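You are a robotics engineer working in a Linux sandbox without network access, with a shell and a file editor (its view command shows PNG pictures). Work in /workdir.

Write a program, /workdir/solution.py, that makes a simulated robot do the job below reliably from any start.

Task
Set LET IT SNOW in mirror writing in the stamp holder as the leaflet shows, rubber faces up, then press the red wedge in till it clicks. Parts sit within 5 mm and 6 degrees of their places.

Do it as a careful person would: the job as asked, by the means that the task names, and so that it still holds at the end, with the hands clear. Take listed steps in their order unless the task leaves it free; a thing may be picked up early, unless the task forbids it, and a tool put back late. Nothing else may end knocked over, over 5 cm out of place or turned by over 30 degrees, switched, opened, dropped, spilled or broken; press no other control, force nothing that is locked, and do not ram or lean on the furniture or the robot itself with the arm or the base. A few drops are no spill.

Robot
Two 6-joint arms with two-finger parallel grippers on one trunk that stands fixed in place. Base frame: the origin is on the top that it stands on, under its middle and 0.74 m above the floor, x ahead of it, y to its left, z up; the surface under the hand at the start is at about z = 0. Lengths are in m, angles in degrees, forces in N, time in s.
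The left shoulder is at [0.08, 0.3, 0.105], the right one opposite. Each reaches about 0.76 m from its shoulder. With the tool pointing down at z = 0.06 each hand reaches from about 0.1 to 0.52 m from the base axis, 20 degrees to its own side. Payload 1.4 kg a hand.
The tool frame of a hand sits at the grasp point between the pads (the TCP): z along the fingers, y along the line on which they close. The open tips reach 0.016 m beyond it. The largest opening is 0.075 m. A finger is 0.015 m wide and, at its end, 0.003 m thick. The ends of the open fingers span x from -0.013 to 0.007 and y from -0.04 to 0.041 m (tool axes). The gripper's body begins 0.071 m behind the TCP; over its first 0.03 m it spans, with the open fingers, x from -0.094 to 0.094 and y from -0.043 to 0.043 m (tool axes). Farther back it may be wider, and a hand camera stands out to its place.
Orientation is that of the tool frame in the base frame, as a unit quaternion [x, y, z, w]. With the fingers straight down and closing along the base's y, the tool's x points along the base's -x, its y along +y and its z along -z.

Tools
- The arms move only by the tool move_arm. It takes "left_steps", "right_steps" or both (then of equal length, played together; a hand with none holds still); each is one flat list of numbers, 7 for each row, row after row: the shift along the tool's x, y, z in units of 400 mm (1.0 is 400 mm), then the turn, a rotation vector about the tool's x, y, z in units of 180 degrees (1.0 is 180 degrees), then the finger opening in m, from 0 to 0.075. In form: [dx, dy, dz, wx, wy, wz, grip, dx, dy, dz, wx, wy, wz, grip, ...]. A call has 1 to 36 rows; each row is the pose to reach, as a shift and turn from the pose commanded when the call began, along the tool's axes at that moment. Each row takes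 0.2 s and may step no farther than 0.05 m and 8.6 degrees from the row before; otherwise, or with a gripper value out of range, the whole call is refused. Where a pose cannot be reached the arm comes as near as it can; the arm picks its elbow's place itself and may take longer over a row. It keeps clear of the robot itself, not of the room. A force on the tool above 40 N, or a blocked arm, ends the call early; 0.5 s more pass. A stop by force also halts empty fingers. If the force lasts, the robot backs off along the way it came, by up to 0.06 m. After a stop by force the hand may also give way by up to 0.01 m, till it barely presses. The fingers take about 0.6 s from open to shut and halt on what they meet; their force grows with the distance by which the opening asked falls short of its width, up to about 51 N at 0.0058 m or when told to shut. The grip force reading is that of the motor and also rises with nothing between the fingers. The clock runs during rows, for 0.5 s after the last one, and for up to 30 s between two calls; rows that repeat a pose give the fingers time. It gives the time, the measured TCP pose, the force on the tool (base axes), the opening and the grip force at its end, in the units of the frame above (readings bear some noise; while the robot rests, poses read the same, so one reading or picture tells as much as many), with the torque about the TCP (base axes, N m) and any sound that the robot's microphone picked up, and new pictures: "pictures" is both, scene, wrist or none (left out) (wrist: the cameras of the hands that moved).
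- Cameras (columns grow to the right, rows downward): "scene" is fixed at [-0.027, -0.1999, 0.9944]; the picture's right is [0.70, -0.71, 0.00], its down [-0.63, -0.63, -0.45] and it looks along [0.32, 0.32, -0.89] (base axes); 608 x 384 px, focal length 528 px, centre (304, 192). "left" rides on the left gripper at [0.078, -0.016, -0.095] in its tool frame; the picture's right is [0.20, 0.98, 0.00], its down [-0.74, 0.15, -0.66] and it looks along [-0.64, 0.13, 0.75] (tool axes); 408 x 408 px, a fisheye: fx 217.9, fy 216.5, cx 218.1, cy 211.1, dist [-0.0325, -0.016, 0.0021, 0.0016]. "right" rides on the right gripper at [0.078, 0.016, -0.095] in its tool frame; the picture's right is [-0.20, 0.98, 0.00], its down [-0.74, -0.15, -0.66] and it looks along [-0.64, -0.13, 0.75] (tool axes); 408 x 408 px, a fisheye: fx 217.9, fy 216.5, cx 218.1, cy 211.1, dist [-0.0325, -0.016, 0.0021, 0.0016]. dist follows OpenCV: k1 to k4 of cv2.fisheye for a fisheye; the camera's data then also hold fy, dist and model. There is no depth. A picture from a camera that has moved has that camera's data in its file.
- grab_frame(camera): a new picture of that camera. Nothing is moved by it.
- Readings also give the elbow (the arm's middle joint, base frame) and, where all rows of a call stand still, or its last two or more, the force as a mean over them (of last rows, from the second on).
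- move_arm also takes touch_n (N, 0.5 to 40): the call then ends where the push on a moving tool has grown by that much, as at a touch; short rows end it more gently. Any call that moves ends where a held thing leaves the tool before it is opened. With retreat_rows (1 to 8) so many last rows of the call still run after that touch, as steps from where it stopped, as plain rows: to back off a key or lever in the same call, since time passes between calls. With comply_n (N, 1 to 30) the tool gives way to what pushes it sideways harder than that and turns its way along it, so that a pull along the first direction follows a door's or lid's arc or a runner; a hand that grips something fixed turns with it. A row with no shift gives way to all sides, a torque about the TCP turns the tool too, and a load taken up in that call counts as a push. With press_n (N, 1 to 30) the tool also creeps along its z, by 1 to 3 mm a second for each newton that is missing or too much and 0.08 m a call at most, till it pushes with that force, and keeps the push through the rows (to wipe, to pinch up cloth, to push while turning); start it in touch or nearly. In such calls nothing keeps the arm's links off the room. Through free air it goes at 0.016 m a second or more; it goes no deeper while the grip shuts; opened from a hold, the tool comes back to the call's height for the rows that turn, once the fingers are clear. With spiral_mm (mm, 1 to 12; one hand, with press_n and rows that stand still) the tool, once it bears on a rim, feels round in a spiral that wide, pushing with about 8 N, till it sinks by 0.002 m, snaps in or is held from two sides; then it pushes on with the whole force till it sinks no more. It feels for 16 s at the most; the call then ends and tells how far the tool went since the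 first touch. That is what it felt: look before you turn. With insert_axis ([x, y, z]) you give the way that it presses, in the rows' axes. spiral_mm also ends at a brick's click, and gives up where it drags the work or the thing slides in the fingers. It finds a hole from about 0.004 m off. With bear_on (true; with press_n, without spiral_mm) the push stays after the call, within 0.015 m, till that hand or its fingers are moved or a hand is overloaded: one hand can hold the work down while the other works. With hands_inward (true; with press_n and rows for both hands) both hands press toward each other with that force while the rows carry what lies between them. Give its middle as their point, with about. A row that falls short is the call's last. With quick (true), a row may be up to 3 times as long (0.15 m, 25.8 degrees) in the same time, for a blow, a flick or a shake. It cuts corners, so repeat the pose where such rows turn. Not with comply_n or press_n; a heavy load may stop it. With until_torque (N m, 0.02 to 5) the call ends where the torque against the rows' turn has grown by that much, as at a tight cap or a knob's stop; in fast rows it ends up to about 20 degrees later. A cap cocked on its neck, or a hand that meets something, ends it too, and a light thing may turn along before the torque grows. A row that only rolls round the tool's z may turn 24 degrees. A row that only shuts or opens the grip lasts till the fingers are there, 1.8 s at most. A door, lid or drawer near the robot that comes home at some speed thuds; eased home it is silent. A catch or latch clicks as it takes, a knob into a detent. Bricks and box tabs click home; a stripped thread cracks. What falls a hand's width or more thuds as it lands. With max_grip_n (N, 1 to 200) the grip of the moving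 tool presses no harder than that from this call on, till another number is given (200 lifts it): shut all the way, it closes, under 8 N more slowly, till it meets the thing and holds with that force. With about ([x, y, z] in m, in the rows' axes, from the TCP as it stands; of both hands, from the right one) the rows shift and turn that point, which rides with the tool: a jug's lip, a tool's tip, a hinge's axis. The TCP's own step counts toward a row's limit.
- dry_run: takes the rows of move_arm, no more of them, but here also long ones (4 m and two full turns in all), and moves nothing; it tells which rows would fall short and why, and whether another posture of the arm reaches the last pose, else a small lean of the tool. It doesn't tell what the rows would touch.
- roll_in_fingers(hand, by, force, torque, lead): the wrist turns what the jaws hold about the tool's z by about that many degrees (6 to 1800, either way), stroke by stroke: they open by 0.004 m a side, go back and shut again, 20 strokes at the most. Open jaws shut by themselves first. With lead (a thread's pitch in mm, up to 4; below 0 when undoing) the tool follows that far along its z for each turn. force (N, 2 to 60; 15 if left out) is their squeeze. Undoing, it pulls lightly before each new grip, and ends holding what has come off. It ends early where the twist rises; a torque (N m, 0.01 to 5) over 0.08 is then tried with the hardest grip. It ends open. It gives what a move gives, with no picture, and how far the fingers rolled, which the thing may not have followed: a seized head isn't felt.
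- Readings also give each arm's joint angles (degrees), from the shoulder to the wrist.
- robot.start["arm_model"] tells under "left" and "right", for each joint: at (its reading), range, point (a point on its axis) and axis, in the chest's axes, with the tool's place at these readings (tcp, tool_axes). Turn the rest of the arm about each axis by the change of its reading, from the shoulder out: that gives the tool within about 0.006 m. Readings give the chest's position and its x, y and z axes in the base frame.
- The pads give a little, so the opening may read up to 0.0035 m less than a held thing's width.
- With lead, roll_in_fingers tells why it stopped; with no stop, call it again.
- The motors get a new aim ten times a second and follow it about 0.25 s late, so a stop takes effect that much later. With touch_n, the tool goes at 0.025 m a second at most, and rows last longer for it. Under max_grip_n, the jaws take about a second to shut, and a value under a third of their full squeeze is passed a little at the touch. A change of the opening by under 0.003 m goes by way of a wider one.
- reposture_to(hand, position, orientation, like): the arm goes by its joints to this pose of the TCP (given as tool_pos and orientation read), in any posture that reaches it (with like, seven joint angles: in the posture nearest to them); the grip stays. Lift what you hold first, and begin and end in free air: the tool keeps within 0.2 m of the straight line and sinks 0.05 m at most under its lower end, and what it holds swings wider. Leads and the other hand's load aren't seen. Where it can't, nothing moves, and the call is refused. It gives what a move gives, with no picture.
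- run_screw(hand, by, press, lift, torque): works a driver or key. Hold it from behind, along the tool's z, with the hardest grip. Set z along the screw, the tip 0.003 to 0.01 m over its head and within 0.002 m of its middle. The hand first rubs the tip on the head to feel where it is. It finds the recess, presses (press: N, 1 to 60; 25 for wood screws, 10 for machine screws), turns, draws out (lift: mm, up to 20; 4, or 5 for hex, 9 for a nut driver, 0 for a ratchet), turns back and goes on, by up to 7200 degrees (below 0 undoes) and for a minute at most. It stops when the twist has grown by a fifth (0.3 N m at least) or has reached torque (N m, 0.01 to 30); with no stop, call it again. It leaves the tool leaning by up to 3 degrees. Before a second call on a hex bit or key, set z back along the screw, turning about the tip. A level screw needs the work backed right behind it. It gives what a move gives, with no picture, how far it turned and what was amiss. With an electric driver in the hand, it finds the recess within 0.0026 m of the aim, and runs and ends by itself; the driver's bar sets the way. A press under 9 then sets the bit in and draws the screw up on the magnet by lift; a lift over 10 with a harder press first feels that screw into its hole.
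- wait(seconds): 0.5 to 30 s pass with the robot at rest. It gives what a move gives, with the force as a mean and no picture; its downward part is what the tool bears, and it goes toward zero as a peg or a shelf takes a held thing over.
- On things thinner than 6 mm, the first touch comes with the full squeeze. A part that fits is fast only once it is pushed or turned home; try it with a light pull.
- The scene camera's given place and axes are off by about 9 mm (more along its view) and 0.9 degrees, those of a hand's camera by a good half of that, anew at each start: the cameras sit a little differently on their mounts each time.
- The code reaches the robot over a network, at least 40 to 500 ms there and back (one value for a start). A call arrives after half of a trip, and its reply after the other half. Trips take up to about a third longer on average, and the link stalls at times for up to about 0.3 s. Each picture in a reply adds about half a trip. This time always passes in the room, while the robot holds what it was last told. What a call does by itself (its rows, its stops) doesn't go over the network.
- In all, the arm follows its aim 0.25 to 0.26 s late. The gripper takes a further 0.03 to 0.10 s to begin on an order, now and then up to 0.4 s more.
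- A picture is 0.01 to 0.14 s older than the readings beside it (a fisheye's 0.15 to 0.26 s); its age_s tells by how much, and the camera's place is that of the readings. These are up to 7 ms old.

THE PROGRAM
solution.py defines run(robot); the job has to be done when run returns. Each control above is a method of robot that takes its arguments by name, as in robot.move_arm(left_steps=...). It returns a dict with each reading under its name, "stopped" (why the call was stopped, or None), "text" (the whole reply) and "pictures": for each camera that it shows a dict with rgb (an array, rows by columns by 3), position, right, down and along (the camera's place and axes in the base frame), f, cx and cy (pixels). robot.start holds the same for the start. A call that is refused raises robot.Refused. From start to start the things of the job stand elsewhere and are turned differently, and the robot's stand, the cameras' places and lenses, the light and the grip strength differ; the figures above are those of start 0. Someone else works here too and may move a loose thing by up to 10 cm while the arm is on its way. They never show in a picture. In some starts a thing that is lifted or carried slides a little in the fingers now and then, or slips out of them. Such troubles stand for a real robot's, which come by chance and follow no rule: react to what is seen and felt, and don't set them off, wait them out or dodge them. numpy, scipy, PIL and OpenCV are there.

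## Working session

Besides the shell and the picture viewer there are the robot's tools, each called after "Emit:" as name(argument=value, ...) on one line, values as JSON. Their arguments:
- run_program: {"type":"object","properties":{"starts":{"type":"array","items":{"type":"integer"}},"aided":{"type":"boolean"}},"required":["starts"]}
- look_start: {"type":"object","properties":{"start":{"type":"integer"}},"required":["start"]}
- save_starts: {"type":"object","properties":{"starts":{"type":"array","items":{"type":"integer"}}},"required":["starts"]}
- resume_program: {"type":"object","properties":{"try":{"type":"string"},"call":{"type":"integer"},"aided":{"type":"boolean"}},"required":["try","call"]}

Start 0 reads:
t: 0.0
left_tool_pos: [0.3995, 0.2964, 0.1327]
left_orientation: [-0.004, 1.0, -0.005, 0.004]
left_contact_force: [-0.7, 0.0, 0.1]
left_torque: [0.0, -0.01, -0.01]
left_gripper_width: 0.0749
left_grip_force: 0.0
left_joint angles: [0.2, 24.9, 0.0, 72.3, 82.3, 89.4, 0.6]
left_elbow: [0.1909, 0.2989, 0.344]
right_tool_pos: [0.3996, -0.297, 0.1306]
right_orientation: [0.003, 1.0, 0.004, 0.004]
right_contact_force: [-0.2, 0.4, -0.3]
right_torque: [-0.01, -0.02, 0.0]
right_gripper_width: 0.0749
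right_grip_force: 0.1
right_joint angles: [0.2, 24.8, 0.0, 72.9, 81.8, 89.5, 0.6]
right_elbow: [0.1911, -0.2999, 0.3449]
chest position: [-0.0001, 0.0001, 0.105]
chest axes: [[1.0, 0.0, 0.0], [0.0, 1.0, 0.0], [0.0, 0.0, 1.0]]
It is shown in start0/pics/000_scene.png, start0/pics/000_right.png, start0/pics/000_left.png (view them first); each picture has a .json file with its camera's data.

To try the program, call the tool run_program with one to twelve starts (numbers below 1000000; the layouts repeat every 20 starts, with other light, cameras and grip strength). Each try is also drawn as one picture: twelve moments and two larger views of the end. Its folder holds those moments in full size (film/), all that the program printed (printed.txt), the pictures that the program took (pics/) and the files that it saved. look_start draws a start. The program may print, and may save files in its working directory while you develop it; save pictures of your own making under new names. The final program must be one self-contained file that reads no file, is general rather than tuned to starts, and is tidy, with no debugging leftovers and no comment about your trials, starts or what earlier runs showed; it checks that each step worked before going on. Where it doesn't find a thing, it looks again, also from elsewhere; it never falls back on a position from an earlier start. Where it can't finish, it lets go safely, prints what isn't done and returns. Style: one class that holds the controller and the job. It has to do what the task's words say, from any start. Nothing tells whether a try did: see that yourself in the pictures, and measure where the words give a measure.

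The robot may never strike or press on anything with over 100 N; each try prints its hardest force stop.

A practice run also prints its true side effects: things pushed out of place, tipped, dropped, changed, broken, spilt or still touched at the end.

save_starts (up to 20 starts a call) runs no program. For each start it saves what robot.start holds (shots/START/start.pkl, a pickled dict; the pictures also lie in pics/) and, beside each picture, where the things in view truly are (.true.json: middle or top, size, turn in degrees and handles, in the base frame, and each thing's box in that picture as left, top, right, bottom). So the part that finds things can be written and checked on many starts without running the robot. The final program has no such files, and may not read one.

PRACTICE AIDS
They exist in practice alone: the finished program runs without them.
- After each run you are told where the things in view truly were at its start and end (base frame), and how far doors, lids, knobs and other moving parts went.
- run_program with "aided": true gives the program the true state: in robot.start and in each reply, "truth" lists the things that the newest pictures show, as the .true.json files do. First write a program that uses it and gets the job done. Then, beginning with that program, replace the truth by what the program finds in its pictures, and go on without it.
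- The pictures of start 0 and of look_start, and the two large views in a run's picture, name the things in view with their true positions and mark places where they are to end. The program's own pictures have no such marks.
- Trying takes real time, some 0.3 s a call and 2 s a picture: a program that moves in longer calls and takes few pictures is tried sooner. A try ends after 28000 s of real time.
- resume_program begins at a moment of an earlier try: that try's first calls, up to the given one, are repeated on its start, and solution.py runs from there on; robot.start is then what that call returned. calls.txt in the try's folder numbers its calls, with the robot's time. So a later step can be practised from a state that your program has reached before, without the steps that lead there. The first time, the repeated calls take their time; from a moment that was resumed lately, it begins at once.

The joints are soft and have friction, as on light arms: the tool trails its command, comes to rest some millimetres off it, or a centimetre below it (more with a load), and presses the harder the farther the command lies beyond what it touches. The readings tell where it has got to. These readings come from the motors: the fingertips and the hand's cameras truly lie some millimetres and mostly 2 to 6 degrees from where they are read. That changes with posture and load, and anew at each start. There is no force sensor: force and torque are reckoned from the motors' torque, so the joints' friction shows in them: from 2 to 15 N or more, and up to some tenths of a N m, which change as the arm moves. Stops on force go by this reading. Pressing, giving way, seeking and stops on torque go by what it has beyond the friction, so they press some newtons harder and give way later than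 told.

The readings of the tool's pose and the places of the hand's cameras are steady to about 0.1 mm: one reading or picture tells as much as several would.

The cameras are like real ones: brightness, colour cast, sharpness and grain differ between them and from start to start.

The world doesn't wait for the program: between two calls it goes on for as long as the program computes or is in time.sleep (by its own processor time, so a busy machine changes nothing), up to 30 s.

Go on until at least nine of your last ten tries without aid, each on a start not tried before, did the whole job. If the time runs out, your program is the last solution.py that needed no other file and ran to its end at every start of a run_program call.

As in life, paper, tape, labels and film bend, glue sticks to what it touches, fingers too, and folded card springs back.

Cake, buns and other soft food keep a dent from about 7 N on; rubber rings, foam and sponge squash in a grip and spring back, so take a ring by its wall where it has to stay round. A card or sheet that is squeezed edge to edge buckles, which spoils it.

```bash
cd /workdir; ls -laR . | head -50; for f in start0/pics/*.json; do echo $f; cat $f; echo; done; nproc; free -g; python3 -c "import cv2, scipy, numpy; print(cv2.__version__, scipy.__version__, numpy.__version__)"; pip list 2>/dev/null
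```

```text
.:
total 16
drwxr-xr-x  4 agent agent 4096 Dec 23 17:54 .
drwxr-xr-x 22 root  root  4096 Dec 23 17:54 ..
drwxr-xr-x  2 agent agent 4096 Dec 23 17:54 pics
drwxr-xr-x  3 agent agent 4096 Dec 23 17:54 start0

./pics:
total 8
drwxr-xr-x 2 agent agent 4096 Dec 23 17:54 .
drwxr-xr-x 4 agent agent 4096 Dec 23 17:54 ..

./start0:
total 12
drwxr-xr-x 3 agent agent 4096 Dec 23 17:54 .
drwxr-xr-x 4 agent agent 4096 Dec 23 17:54 ..
drwxr-xr-x 2 agent agent 4096 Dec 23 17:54 pics

./start0/pics:
total 900
drwxr-xr-x 2 agent agent   4096 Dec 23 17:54 .
drwxr-xr-x 3 agent agent   4096 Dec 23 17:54 ..
-rw-r--r-- 1 agent agent    275 Jan  1  1970 000_left.json
-rw-r--r-- 1 agent agent 282483 Jan  1  1970 000_left.png
-rw-r--r-- 1 agent agent    276 Jan  1  1970 000_right.json
-rw-r--r-- 1 agent agent 205356 Jan  1  1970 000_right.png
-rw-r--r-- 1 agent agent    199 Jan  1  1970 000_scene.json
-rw-r--r-- 1 agent agent 409536 Jan  1  1970 000_scene.png
start0/pics/000_left.json
{"position": [0.3202, 0.2807, 0.2276], "right": [-0.2076, 0.9782, -0.0131], "down": [0.7317, 0.1642, 0.6616], "along": [0.6493, 0.1278, -0.7498], "f": 217.9, "cx": 218.1, "cy": 211.1, "fy": 216.5, "dist": [-0.0325, -0.016, 0.0021, 0.0016], "model": "fisheye", "age_s": 0.205}
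start0/pics/000_right.json
{"position": [0.3212, -0.2811, 0.2264], "right": [0.2121, 0.9772, 0.0096], "down": [0.7308, -0.1652, 0.6623], "along": [0.6489, -0.1335, -0.7491], "f": 217.9, "cx": 218.1, "cy": 211.1, "fy": 216.5, "dist": [-0.0325, -0.016, 0.0021, 0.0016], "model": "fisheye", "age_s": 0.216}
start0/pics/000_scene.json
{"position": [-0.027, -0.1999, 0.9944], "right": [0.7029, -0.7113, 0.0], "down": [-0.6342, -0.6267, -0.4528], "along": [0.3221, 0.3182, -0.8916], "f": 527.5, "cx": 304.0, "cy": 192.0, "age_s": 0.047}
2
               total        used        free      shared  buff/cache   available
Mem:               3           0           3           0           0           3
Swap:              0           0           0
4.12.0 1.16.1 2.3.5
```

View /workdir/start0/pics/000_scene.png

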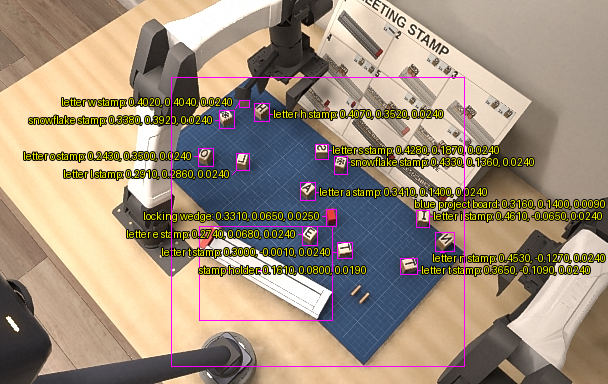

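View /workdir/start0/pics/000_right.png

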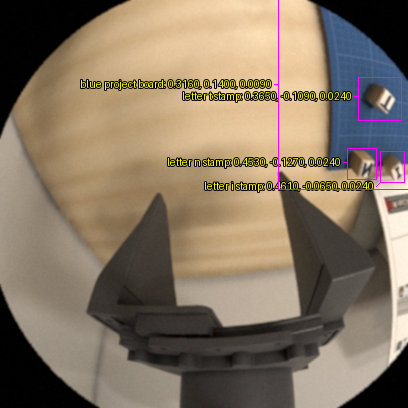

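View /workdir/start0/pics/000_left.png

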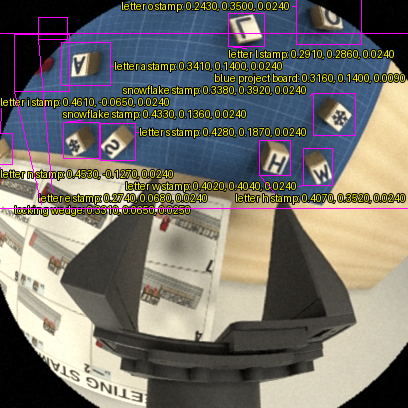

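Emit:
save_starts(starts=[0,1,2,3,4,5,6,7,8,9,10,11,12,13,14,15,16,17,18,19])

```text
shots/0: start.pkl, pics/000_scene.true.json, pics/000_right.true.json, pics/000_left.true.json
shots/1: start.pkl, pics/000_scene.true.json, pics/000_right.true.json, pics/000_left.true.json
shots/2: start.pkl, pics/000_scene.true.json, pics/000_right.true.json, pics/000_left.true.json
shots/3: start.pkl, pics/000_scene.true.json, pics/000_right.true.json, pics/000_left.true.json
shots/4: start.pkl, pics/000_scene.true.json, pics/000_right.true.json, pics/000_left.true.json
shots/5: start.pkl, pics/000_scene.true.json, pics/000_right.true.json, pics/000_left.true.json
shots/6: start.pkl, pics/000_scene.true.json, pics/000_right.true.json, pics/000_left.true.json
shots/7: start.pkl, pics/000_scene.true.json, pics/000_right.true.json, pics/000_left.true.json
shots/8: start.pkl, pics/000_scene.true.json, pics/000_right.true.json, pics/000_left.true.json
shots/9: start.pkl, pics/000_scene.true.json, pics/000_right.true.json, pics/000_left.true.json
shots/10: start.pkl, pics/000_scene.true.json, pics/000_right.true.json, pics/000_left.true.json
shots/11: start.pkl, pics/000_scene.true.json, pics/000_right.true.json, pics/000_left.true.json
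shots/12: start.pkl, pics/000_scene.true.json, pics/000_right.true.json, pics/000_left.true.json
shots/13: start.pkl, pics/000_scene.true.json, pics/000_right.true.json, pics/000_left.true.json
shots/14: start.pkl, pics/000_scene.true.json, pics/000_right.true.json, pics/000_left.true.json
shots/15: start.pkl, pics/000_scene.true.json, pics/000_right.true.json, pics/000_left.true.json
shots/16: start.pkl, pics/000_scene.true.json, pics/000_right.true.json, pics/000_left.true.json
shots/17: start.pkl, pics/000_scene.true.json, pics/000_right.true.json, pics/000_left.true.json
shots/18: start.pkl, pics/000_scene.true.json, pics/000_right.true.json, pics/000_left.true.json
shots/19: start.pkl, pics/000_scene.true.json, pics/000_right.true.json, pics/000_left.true.json
```

Emit:
look_start(start=1)

```text
t: 0.0
left_tool_pos: [0.3995, 0.2961, 0.1304]
left_orientation: [-0.004, 1.0, -0.004, 0.004]
left_contact_force: [0.5, 0.0, 0.6]
left_torque: [0.01, -0.01, 0.0]
left_gripper_width: 0.075
left_grip_force: 0.1
left_joint angles: [0.3, 24.8, 0.0, 73.0, 81.7, 89.5, 0.8]
left_elbow: [0.191, 0.2989, 0.3449]
right_tool_pos: [0.3997, -0.297, 0.1304]
right_orientation: [0.004, 1.0, 0.003, 0.004]
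right_contact_force: [0.3, 0.7, 0.0]
right_torque: [0.01, 0.0, 0.02]
right_gripper_width: 0.075
right_grip_force: 0.1
right_joint angles: [0.2, 24.9, 0.0, 72.9, 81.8, 89.6, 0.8]
right_elbow: [0.1909, -0.2991, 0.345]
chest position: [0.0, -0.0001, 0.1052]
chest axes: [[1.0, 0.0, 0.0], [0.0, 1.0, 0.0], [0.0, 0.0, 1.0]]
pictures: runs/002_start1/pics/000_scene.png, runs/002_start1/pics/000_right.png, runs/002_start1/pics/000_left.png
```

```bash
cd /workdir; ls -R shots/0 runs; cat shots/0/pics/000_scene.true.json; echo; python3 -c "
import pickle
d=pickle.load(open('shots/0/start.pkl','rb'))
for k,v in d.items():
    if k=='pictures':
        for c,p in v.items(): print(c,{a:(b if a!='rgb' else b.shape) for a,b in p.items()})
    else: print(k,repr(v))
"
```

```text
runs:
002_start1

runs/002_start1:
pics

runs/002_start1/pics:
000_left.json
000_left.png
000_right.json
000_right.png
000_scene.json
000_scene.png

shots/0:
pics
start.pkl

shots/0/pics:
000_left.json
000_left.png
000_left.true.json
000_right.json
000_right.png
000_right.true.json
000_scene.json
000_scene.png
000_scene.true.json
{"time_s": 0.0, "things": [{"name": "stamp holder", "centre": [0.161, 0.08, 0.019], "size": [0.27, 0.058, 0.024], "yaw": 105.0, "tilt": 7, "foot_top_z": [-0.001, 0.039], "box": [199, 226, 332, 320]}, {"name": "letter w stamp", "centre": [0.402, 0.404, 0.024], "size": [0.02, 0.024, 0.03], "yaw": 139.0, "tilt": 0, "foot_top_z": [0.009, 0.039], "box": [239, 100, 249, 107]}, {"name": "letter o stamp", "centre": [0.243, 0.35, 0.024], "size": [0.02, 0.024, 0.03], "yaw": 114.0, "tilt": 0, "foot_top_z": [0.009, 0.039], "box": [198, 148, 213, 166]}, {"name": "letter n stamp", "centre": [0.453, -0.127, 0.024], "size": [0.02, 0.024, 0.03], "yaw": 84.0, "tilt": 0, "foot_top_z": [0.009, 0.039], "box":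 [435, 232, 454, 251]}, {"name": "letter s stamp", "centre": [0.428, 0.187, 0.024], "size": [0.02, 0.024, 0.03], "yaw": 48.0, "tilt": 0, "foot_top_z": [0.009, 0.039], "box": [315, 144, 328, 159]}, {"name": "snowflake stamp", "centre": [0.433, 0.136, 0.024], "size": [0.02, 0.024, 0.03], "yaw": 119.0, "tilt": 0, "foot_top_z": [0.009, 0.039], "box": [334, 156, 347, 174]}, {"name": "letter t stamp", "centre": [0.365, -0.109, 0.024], "size": [0.02, 0.024, 0.03], "yaw": -121.0, "tilt": 0, "foot_top_z": [0.009, 0.039], "box": [400, 258, 417, 274]}, {"name": "letter i stamp", "centre": [0.461, -0.065, 0.024], "size": [0.02, 0.024, 0.03], "yaw": -53.0, "tilt": 0, "foot_top_z": [0.009, 0.039], "box": [416, 210, 429, 227]}, {"name": "snowflake stamp", "centre": [0.338, 0.392, 0.024], "size": [0.02, 0.024, 0.03], "yaw": -103.0, "tilt": 0, "foot_top_z": [0.009, 0.039], "box": [219, 110, 234, 128]}, {"name": "letter t stamp", "centre": [0.3, -0.001, 0.024], "size": [0.02, 0.024, 0.03], "yaw": -124.0, "tilt": 0, "foot_top_z": [0.009, 0.039], "box": [337, 242, 352, 258]}, {"name": "letter e stamp", "centre": [0.274, 0.068, 0.024], "size": [0.02, 0.024, 0.03], "yaw": 100.0, "tilt": 0, "foot_top_z": [0.009, 0.039], "box": [302, 226, 317, 245]}, {"name": "letter l stamp", "centre": [0.291, 0.286, 0.024], "size": [0.02, 0.024, 0.03], "yaw": -57.0, "tilt": 0, "foot_top_z": [0.009, 0.039], "box": [236, 153, 249, 170]}, {"name": "locking wedge", "centre": [0.331, 0.065, 0.025], "size": [0.016, 0.024, 0.032], "yaw": 146.0, "tilt": 0, "foot_top_z": [0.009, 0.041], "box": [326, 209, 336, 226]}, {"name": "letter h stamp", "centre": [0.407, 0.352, 0.024], "size": [0.02, 0.024, 0.03], "yaw": -89.0, "tilt": 0, "foot_top_z": [0.009, 0.039], "box": [254, 103, 269, 121]}, {"name": "letter a stamp", "centre":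 [0.341, 0.14, 0.024], "size": [0.02, 0.024, 0.03], "yaw": -89.0, "tilt": 0, "foot_top_z": [0.009, 0.039], "box": [300, 182, 315, 200]}, {"name": "blue project board", "centre": [0.316, 0.14, 0.009], "size": [0.62, 0.3, 0.019], "yaw": -89.0, "tilt": 0, "foot_top_z": [0.0, 0.019], "box": [171, 77, 464, 366]}]}
stopped None
text 't: 0.0\nleft_tool_pos: [0.3995, 0.2964, 0.1327]\nleft_orientation: [-0.004, 1.0, -0.005, 0.004]\nleft_contact_force: [-0.7, 0.0, 0.1]\nleft_torque: [0.0, -0.01, -0.01]\nleft_gripper_width: 0.0749\nleft_grip_force: 0.0\nleft_joint angles: [0.2, 24.9, 0.0, 72.3, 82.3, 89.4, 0.6]\nleft_elbow: [0.1909, 0.2989, 0.344]\nright_tool_pos: [0.3996, -0.297, 0.1306]\nright_orientation: [0.003, 1.0, 0.004, 0.004]\nright_contact_force: [-0.2, 0.4, -0.3]\nright_torque: [-0.01, -0.02, 0.0]\nright_gripper_width: 0.0749\nright_grip_force: 0.1\nright_joint angles: [0.2, 24.8, 0.0, 72.9, 81.8, 89.5, 0.6]\nright_elbow: [0.1911, -0.2999, 0.3449]\nchest position: [-0.0001, 0.0001, 0.105]\nchest axes: [[1.0, 0.0, 0.0], [0.0, 1.0, 0.0], [0.0, 0.0, 1.0]]'
t 0.0
left_tool_pos [0.3995, 0.2964, 0.1327]
left_orientation [-0.004, 1.0, -0.005, 0.004]
left_contact_force [-0.7, 0.0, 0.1]
left_torque [0.0, -0.01, -0.01]
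left_gripper_width 0.0749
left_grip_force 0.0
left_joint angles [0.2, 24.9, 0.0, 72.3, 82.3, 89.4, 0.6]
left_elbow [0.1909, 0.2989, 0.344]
right_tool_pos [0.3996, -0.297, 0.1306]
right_orientation [0.003, 1.0, 0.004, 0.004]
right_contact_force [-0.2, 0.4, -0.3]
right_torque [-0.01, -0.02, 0.0]
right_gripper_width 0.0749
right_grip_force 0.1
right_joint angles [0.2, 24.8, 0.0, 72.9, 81.8, 89.5, 0.6]
right_elbow [0.1911, -0.2999, 0.3449]
chest position [-0.0001, 0.0001, 0.105]
chest axes [[1.0, 0.0, 0.0], [0.0, 1.0, 0.0], [0.0, 0.0, 1.0]]
scene {'position': array([-0.027 , -0.1999,  0.9944]), 'right': array([ 0.7029, -0.7113,  0.    ]), 'down': array([-0.6342, -0.6267, -0.4528]), 'along': array([ 0.3221,  0.3182, -0.8916]), 'f': 527.5, 'cx': 304.0, 'cy': 192.0, 'age_s': 0.047, 'rgb': (384, 608, 3)}
right {'position': array([ 0.3212, -0.2811,  0.2264]), 'right': array([0.2121, 0.9772, 0.0096]), 'down': array([ 0.7308, -0.1652,  0.6623]), 'along': array([ 0.6489, -0.1335, -0.7491]), 'f': 217.9, 'cx': 218.1, 'cy': 211.1, 'fy': 216.5, 'dist': array([-0.0325, -0.016 ,  0.0021,  0.0016]), 'model': 'fisheye', 'age_s': 0.216, 'rgb': (408, 408, 3)}
left {'position': array([0.3202, 0.2807, 0.2276]), 'right': array([-0.2076,  0.9782, -0.0131]), 'down': array([0.7317, 0.1642, 0.6616]), 'along': array([ 0.6493,  0.1278, -0.7498]), 'f': 217.9, 'cx': 218.1, 'cy': 211.1, 'fy': 216.5, 'dist': array([-0.0325, -0.016 ,  0.0021,  0.0016]), 'model': 'fisheye', 'age_s': 0.205, 'rgb': (408, 408, 3)}
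arm_model {'left': {'at': [0.24, 24.9, 0.0, 72.32, 82.35, 89.44, 0.63], 'range': [[-148.0, 173.0], [-88.0, 118.0], [0.0, 0.0], [2.0, 175.0], [-88.0, 88.0], [2.0, 178.0], [-118.0, 118.0]], 'point': [[0.06, 0.3, -0.0409], [0.08, 0.2999, 0.0], [0.08, 0.2999, 0.0], [0.1912, 0.2994, 0.2395], [0.4418, 0.2983, 0.2682], [0.4818, 0.2982, 0.1945], [0.4426, 0.298, 0.1589]], 'axis': [[0.0, 0.0, -1.0], [0.0043, 1.0, 0.0], [0.0, 0.0, 0.0], [0.0043, 1.0, 0.0], [0.0043, 1.0, 0.0], [1.0, -0.0043, 0.0075], [-0.0074, 0.0098, 0.9999]], 'slides': [False, False, False, False, False, False, False], 'tcp': [0.3995, 0.2964, 0.0276], 'tool_axes': [[-1.0, -0.0068, -0.0073], [-0.0067, 0.9999, -0.0099], [0.0074, -0.0098, -0.9999]]}, 'right': {'at': [0.2, 24.83, 0.0, 72.89, 81.83, 89.47, 0.64], 'range': [[-148.0, 173.0], [-88.0, 118.0], [0.0, 0.0], [2.0, 175.0], [-88.0, 88.0], [2.0, 178.0], [-118.0, 118.0]], 'point': [[0.06, -0.3, -0.0409], [0.08, -0.2999, 0.0], [0.08, -0.2999, 0.0], [0.1908, -0.2995, 0.2396], [0.4417, -0.2986, 0.2662], [0.4818, -0.2985, 0.1925], [0.4426, -0.2983, 0.1569]], 'axis': [[0.0, 0.0, 1.0], [-0.0036, 1.0, 0.0], [0.0, 0.0, 0.0], [-0.0036, 1.0, 0.0], [-0.0036, 1.0, 0.0], [-1.0, -0.0036, -0.008], [0.008, 0.0092, -0.9999]], 'slides': [False, False, False, False, False, False, False], 'tcp': [0.3996, -0.2968, 0.0256], 'tool_axes': [[-0.9999, 0.0076, -0.0079], [0.0075, 0.9999, 0.0093], [0.008, 0.0092, -0.9999]]}}
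```

View /workdir/runs/002_start1/pics/000_scene.png

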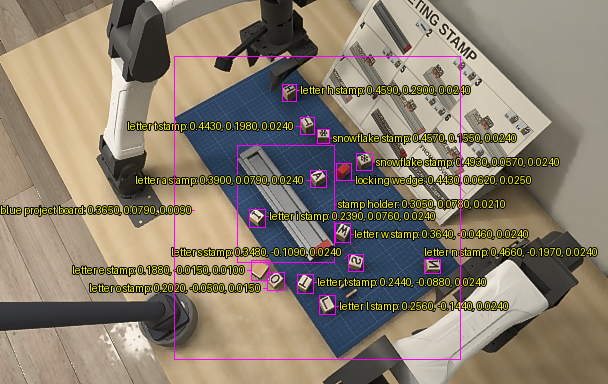

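```bash
cd /workdir; mkdir -p v; cat > tab.py <<'E'
import json,glob,sys
for s in range(20):
    seen={}
    for c in ['scene']:
        d=json.load(open(f'shots/{s}/pics/000_{c}.true.json'))
        print('---',s,len(d['things']))
        for t in d['things']:
            if 'holder' in t['name'] or 'board' in t['name'] or 'wedge' in t['name'] or t['tilt']>0 or abs(t['centre'][2]-0.024)>0.001:
                print('  ',t['name'],t['centre'],t['size'],t['yaw'],t['tilt'],t['foot_top_z'], {k:v for k,v in t.items() if k not in ('name','centre','size','yaw','tilt','foot_top_z','box')})
E
python3 tab.py
python3 -c "
from PIL import Image
for s in (0,1):
    im=Image.open(f'shots/{s}/pics/000_scene.png').crop((160,0,580,384)); im.resize((im.width*3,im.height*3),Image.LANCZOS).save(f'v/s{s}.png')
"
```

```text
--- 0 16
   stamp holder [0.161, 0.08, 0.019] [0.27, 0.058, 0.024] 105.0 7 [-0.001, 0.039] {}
   locking wedge [0.331, 0.065, 0.025] [0.016, 0.024, 0.032] 146.0 0 [0.009, 0.041] {}
   blue project board [0.316, 0.14, 0.009] [0.62, 0.3, 0.019] -89.0 0 [0.0, 0.019] {}
--- 1 16
   stamp holder [0.305, 0.078, 0.021] [0.27, 0.058, 0.024] -89.0 0 [0.009, 0.033] {}
   letter o stamp [0.202, -0.05, 0.015] [0.02, 0.024, 0.03] -80.0 0 [0.0, 0.03] {}
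   letter e stamp [0.188, -0.015, 0.01] [0.02, 0.024, 0.03] 38.0 90 [0.0, 0.02] {}
   locking wedge [0.443, 0.062, 0.025] [0.016, 0.024, 0.032] 101.0 0 [0.009, 0.041] {}
   blue project board [0.365, 0.079, 0.009] [0.62, 0.3, 0.019] -89.0 0 [0.0, 0.019] {}
--- 2 16
   stamp holder [0.31, 0.02, 0.021] [0.27, 0.058, 0.024] -90.0 0 [0.009, 0.033] {}
   locking wedge [0.269, -0.238, 0.025] [0.016, 0.024, 0.032] -86.0 0 [0.009, 0.041] {}
   blue project board [0.37, 0.02, 0.009] [0.62, 0.3, 0.019] -90.0 0 [0.0, 0.019] {}
--- 3 16
   stamp holder [0.281, 0.086, 0.021] [0.27, 0.058, 0.024] -100.0 0 [0.009, 0.033] {}
   letter l stamp [0.339, -0.271, 0.01] [0.02, 0.024, 0.03] -116.0 90 [0.0, 0.02] {}
   locking wedge [0.263, -0.115, 0.025] [0.016, 0.024, 0.032] 146.0 0 [0.009, 0.041] {}
   blue project board [0.37, 0.07, 0.009] [0.62, 0.3, 0.019] -90.0 0 [0.0, 0.019] {}
--- 4 16
   stamp holder [0.312, 0.165, 0.021] [0.27, 0.058, 0.024] -99.0 0 [0.009, 0.033] {}
   letter e stamp [0.186, 0.097, 0.012] [0.02, 0.024, 0.03] 94.0 90 [0.0, 0.024] {}
   locking wedge [0.478, -0.075, 0.025] [0.016, 0.024, 0.032] -128.0 0 [0.009, 0.041] {}
   blue project board [0.37, 0.07, 0.009] [0.62, 0.3, 0.019] -90.0 0 [0.0, 0.019] {}
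--- 5 16
   stamp holder [0.31, 0.12, 0.021] [0.27, 0.058, 0.024] -90.0 0 [0.009, 0.033] {}
   letter t stamp [0.201, 0.014, 0.015] [0.02, 0.024, 0.03] -132.0 0 [0.0, 0.03] {}
   locking wedge [0.481, 0.071, 0.025] [0.016, 0.024, 0.032] 140.0 0 [0.009, 0.041] {}
   blue project board [0.37, 0.12, 0.009] [0.62, 0.3, 0.019] -90.0 0 [0.0, 0.019] {}
--- 6 16
   stamp holder [0.213, 0.039, 0.021] [0.27, 0.058, 0.024] -72.0 0 [0.009, 0.033] {}
   locking wedge [0.312, -0.127, 0.025] [0.016, 0.024, 0.032] -113.0 0 [0.009, 0.041] {}
   blue project board [0.314, 0.028, 0.009] [0.62, 0.3, 0.019] -92.0 0 [0.0, 0.019] {}
--- 7 16
   stamp holder [0.256, 0.3, 0.021] [0.27, 0.058, 0.024] -71.0 0 [0.009, 0.033] {}
   letter o stamp [0.194, 0.068, 0.01] [0.02, 0.024, 0.03] -71.0 90 [0.0, 0.02] {}
   locking wedge [0.207, -0.159, 0.016] [0.016, 0.024, 0.032] -21.0 0 [0.0, 0.032] {}
   blue project board [0.37, 0.17, 0.009] [0.62, 0.3, 0.019] -90.0 0 [0.0, 0.019] {}
--- 8 16
   stamp holder [0.247, 0.143, 0.021] [0.27, 0.058, 0.024] 77.0 0 [0.009, 0.033] {}
   letter s stamp [0.19, -0.06, 0.01] [0.02, 0.024, 0.03] 110.0 90 [0.0, 0.02] {}
   letter t stamp [0.542, -0.229, 0.015] [0.02, 0.024, 0.03] 146.0 0 [0.0, 0.03] {}
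   locking wedge [0.497, -0.067, 0.025] [0.016, 0.024, 0.032] 57.0 0 [0.009, 0.041] {}
   blue project board [0.37, 0.07, 0.009] [0.62, 0.3, 0.019] -90.0 0 [0.0, 0.019] {}
--- 9 16
   stamp holder [0.251, 0.146, 0.019] [0.27, 0.058, 0.024] -9.0 1 [0.005, 0.033] {}
   letter n stamp [0.435, -0.258, 0.015] [0.02, 0.024, 0.03] 47.0 0 [0.0, 0.03] {}
   locking wedge [0.464, -0.13, 0.025] [0.016, 0.024, 0.032] -78.0 0 [0.009, 0.041] {}
   blue project board [0.37, 0.07, 0.009] [0.62, 0.3, 0.019] -90.0 0 [0.0, 0.019] {}
--- 10 16
   stamp holder [0.21, 0.02, 0.021] [0.27, 0.058, 0.024] -90.0 0 [0.009, 0.033] {}
   locking wedge [0.126, 0.037, 0.025] [0.016, 0.024, 0.032] 123.0 0 [0.009, 0.041] {}
   greeting stamp leaflet [0.537, 0.02, 0.133] [0.42, 0.193, 0.265] -90.0 0 [0.0, 0.265] {}
--- 11 16
   stamp holder [0.314, 0.025, 0.021] [0.27, 0.058, 0.024] 86.0 0 [0.009, 0.033] {}
   letter i stamp [0.203, -0.24, 0.015] [0.02, 0.024, 0.03] -45.0 0 [0.0, 0.03] {}
   locking wedge [0.417, -0.18, 0.025] [0.016, 0.024, 0.032] 5.0 0 [0.009, 0.041] {}
   blue project board [0.37, 0.07, 0.009] [0.62, 0.3, 0.019] -90.0 0 [0.0, 0.019] {}
--- 12 16
   stamp holder [0.26, 0.17, 0.021] [0.27, 0.058, 0.024] -90.0 0 [0.009, 0.033] {}
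   locking wedge [0.133, -0.05, 0.008] [0.016, 0.024, 0.032] 14.0 90 [0.0, 0.016] {}
   blue project board [0.32, 0.17, 0.009] [0.62, 0.3, 0.019] -90.0 0 [0.0, 0.019] {}
--- 13 16
   stamp holder [0.276, 0.105, 0.021] [0.27, 0.058, 0.024] -95.0 0 [0.009, 0.033] {}
   locking wedge [0.432, -0.164, 0.025] [0.016, 0.024, 0.032] 110.0 0 [0.009, 0.041] {}
   blue project board [0.32, 0.12, 0.009] [0.62, 0.3, 0.019] -90.0 0 [0.0, 0.019] {}
--- 14 16
   stamp holder [0.31, 0.22, 0.021] [0.27, 0.058, 0.024] -90.0 0 [0.009, 0.033] {}
   locking wedge [0.255, 0.252, 0.025] [0.016, 0.024, 0.032] 8.0 0 [0.009, 0.041] {}
   blue project board [0.37, 0.22, 0.009] [0.62, 0.3, 0.019] -90.0 0 [0.0, 0.019] {}
--- 15 16
   stamp holder [0.31, 0.22, 0.021] [0.27, 0.058, 0.024] -90.0 0 [0.009, 0.033] {}
   locking wedge [0.231, -0.047, 0.025] [0.016, 0.024, 0.032] -95.0 0 [0.009, 0.041] {}
   blue project board [0.37, 0.22, 0.009] [0.62, 0.3, 0.019] -90.0 0 [0.0, 0.019] {}
--- 16 16
   stamp holder [0.198, 0.124, 0.02] [0.27, 0.058, 0.024] 59.0 2 [0.005, 0.035] {}
   letter s stamp [0.557, -0.123, 0.015] [0.02, 0.024, 0.03] -101.0 0 [0.0, 0.03] {}
   locking wedge [0.291, -0.141, 0.025] [0.016, 0.024, 0.032] 7.0 0 [0.009, 0.041] {}
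   blue project board [0.316, 0.112, 0.009] [0.62, 0.3, 0.019] -89.0 0 [0.0, 0.019] {}
--- 17 16
   stamp holder [0.26, 0.12, 0.021] [0.27, 0.058, 0.024] -90.0 0 [0.009, 0.033] {}
   locking wedge [0.387, -0.01, 0.025] [0.016, 0.024, 0.032] 14.0 0 [0.009, 0.041] {}
   blue project board [0.32, 0.12, 0.009] [0.62, 0.3, 0.019] -90.0 0 [0.0, 0.019] {}
--- 18 16
   stamp holder [0.257, 0.232, 0.021] [0.27, 0.058, 0.024] -89.0 0 [0.009, 0.033] {}
   locking wedge [0.461, -0.023, 0.025] [0.016, 0.024, 0.032] -127.0 0 [0.009, 0.041] {}
   blue project board [0.317, 0.233, 0.009] [0.62, 0.3, 0.019] -89.0 0 [0.0, 0.019] {}
--- 19 16
   stamp holder [0.273, 0.165, 0.021] [0.27, 0.058, 0.024] 103.0 0 [0.009, 0.033] {}
   locking wedge [0.332, -0.089, 0.025] [0.016, 0.024, 0.032] -23.0 0 [0.009, 0.041] {}
   blue project board [0.37, 0.07, 0.009] [0.62, 0.3, 0.019] -90.0 0 [0.0, 0.019] {}
```

View /workdir/v/s0.png

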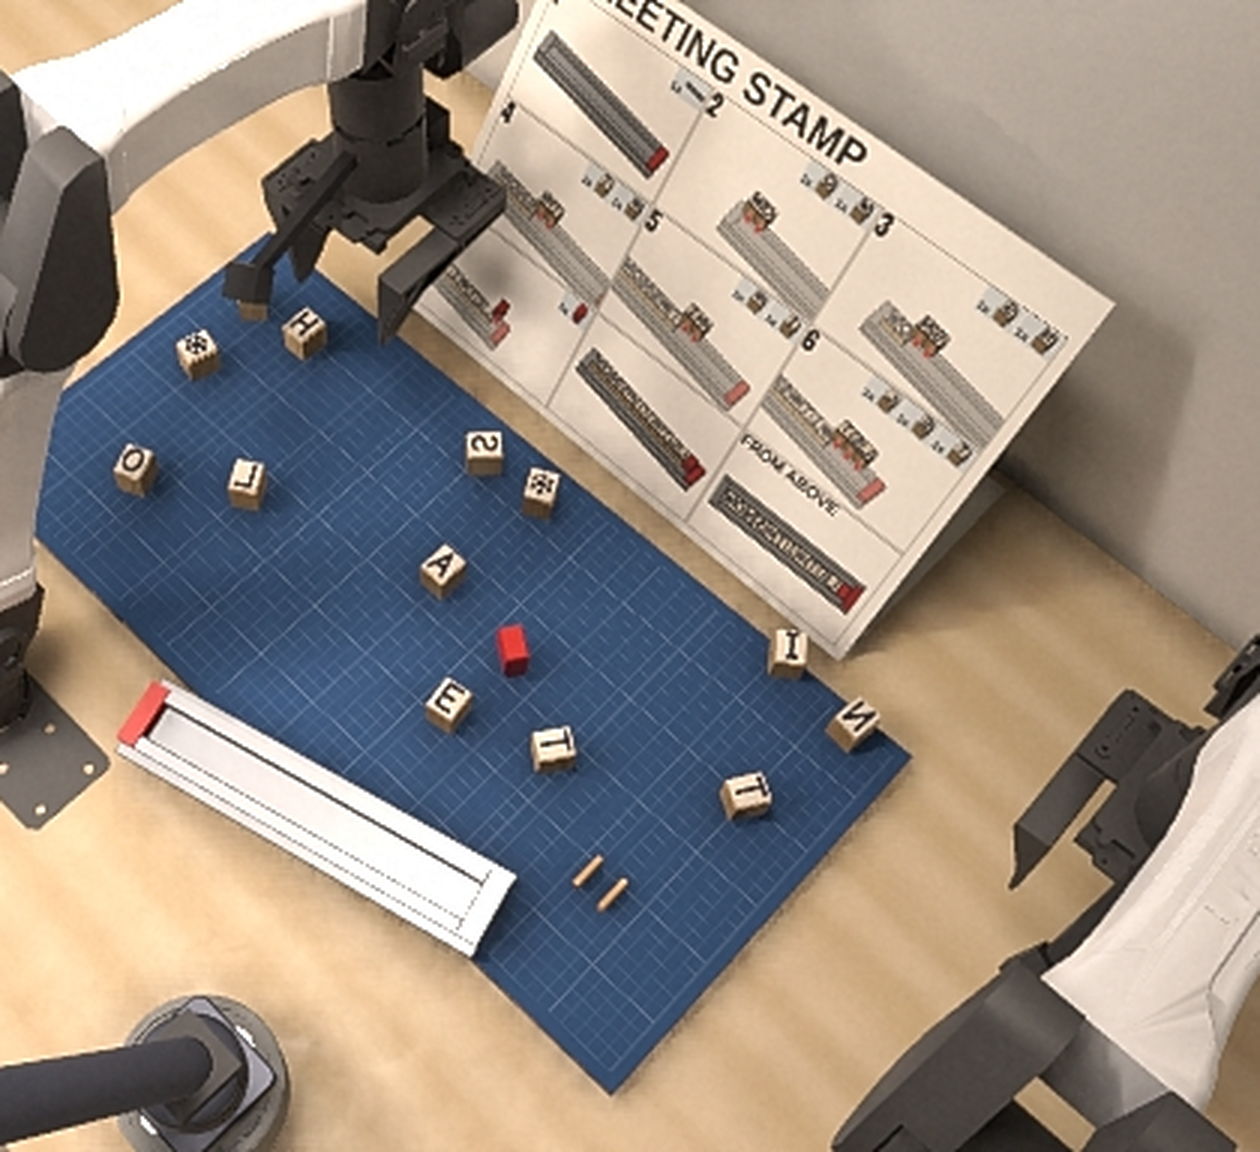

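View /workdir/v/s1.png

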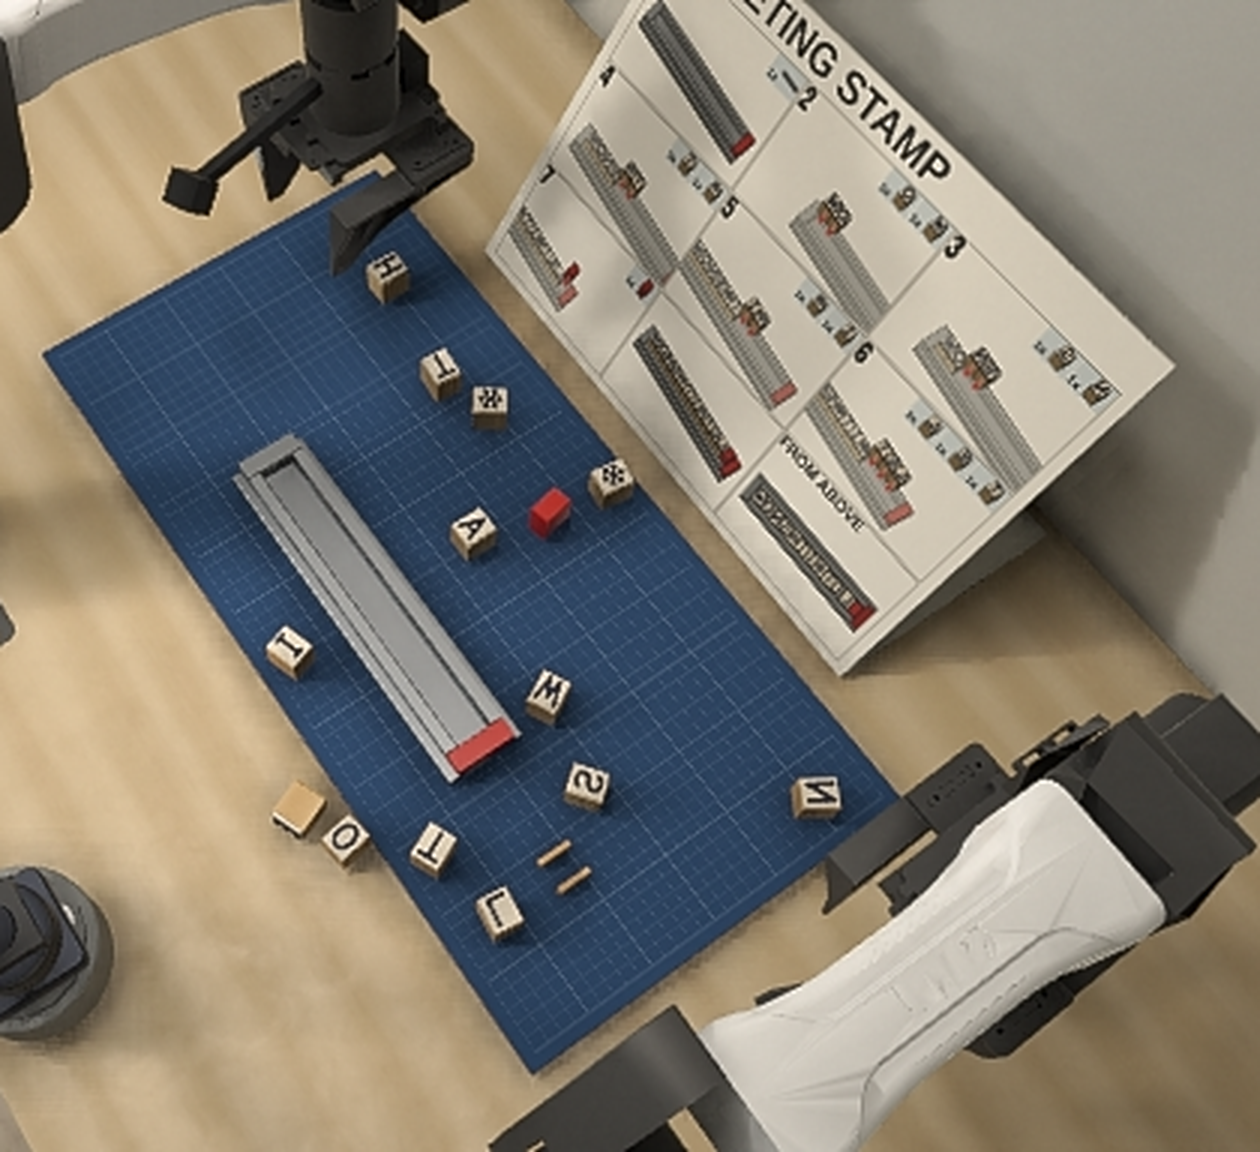

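```bash
cd /workdir; python3 -c "
from PIL import Image, ImageDraw
for k in range(2):
    M=Image.new('RGB',(480*4,384*3))
    for i in range(10):
        s=k*10+i
        im=Image.open(f'shots/{s}/pics/000_scene.png').crop((100,0,580,384)); ImageDraw.Draw(im).text((5,5),str(s),fill=(255,0,0))
        M.paste(im,(480*(i%4),384*(i//4)))
    M.save(f'v/m{k}.png')
"
```

```text
(no output)
```

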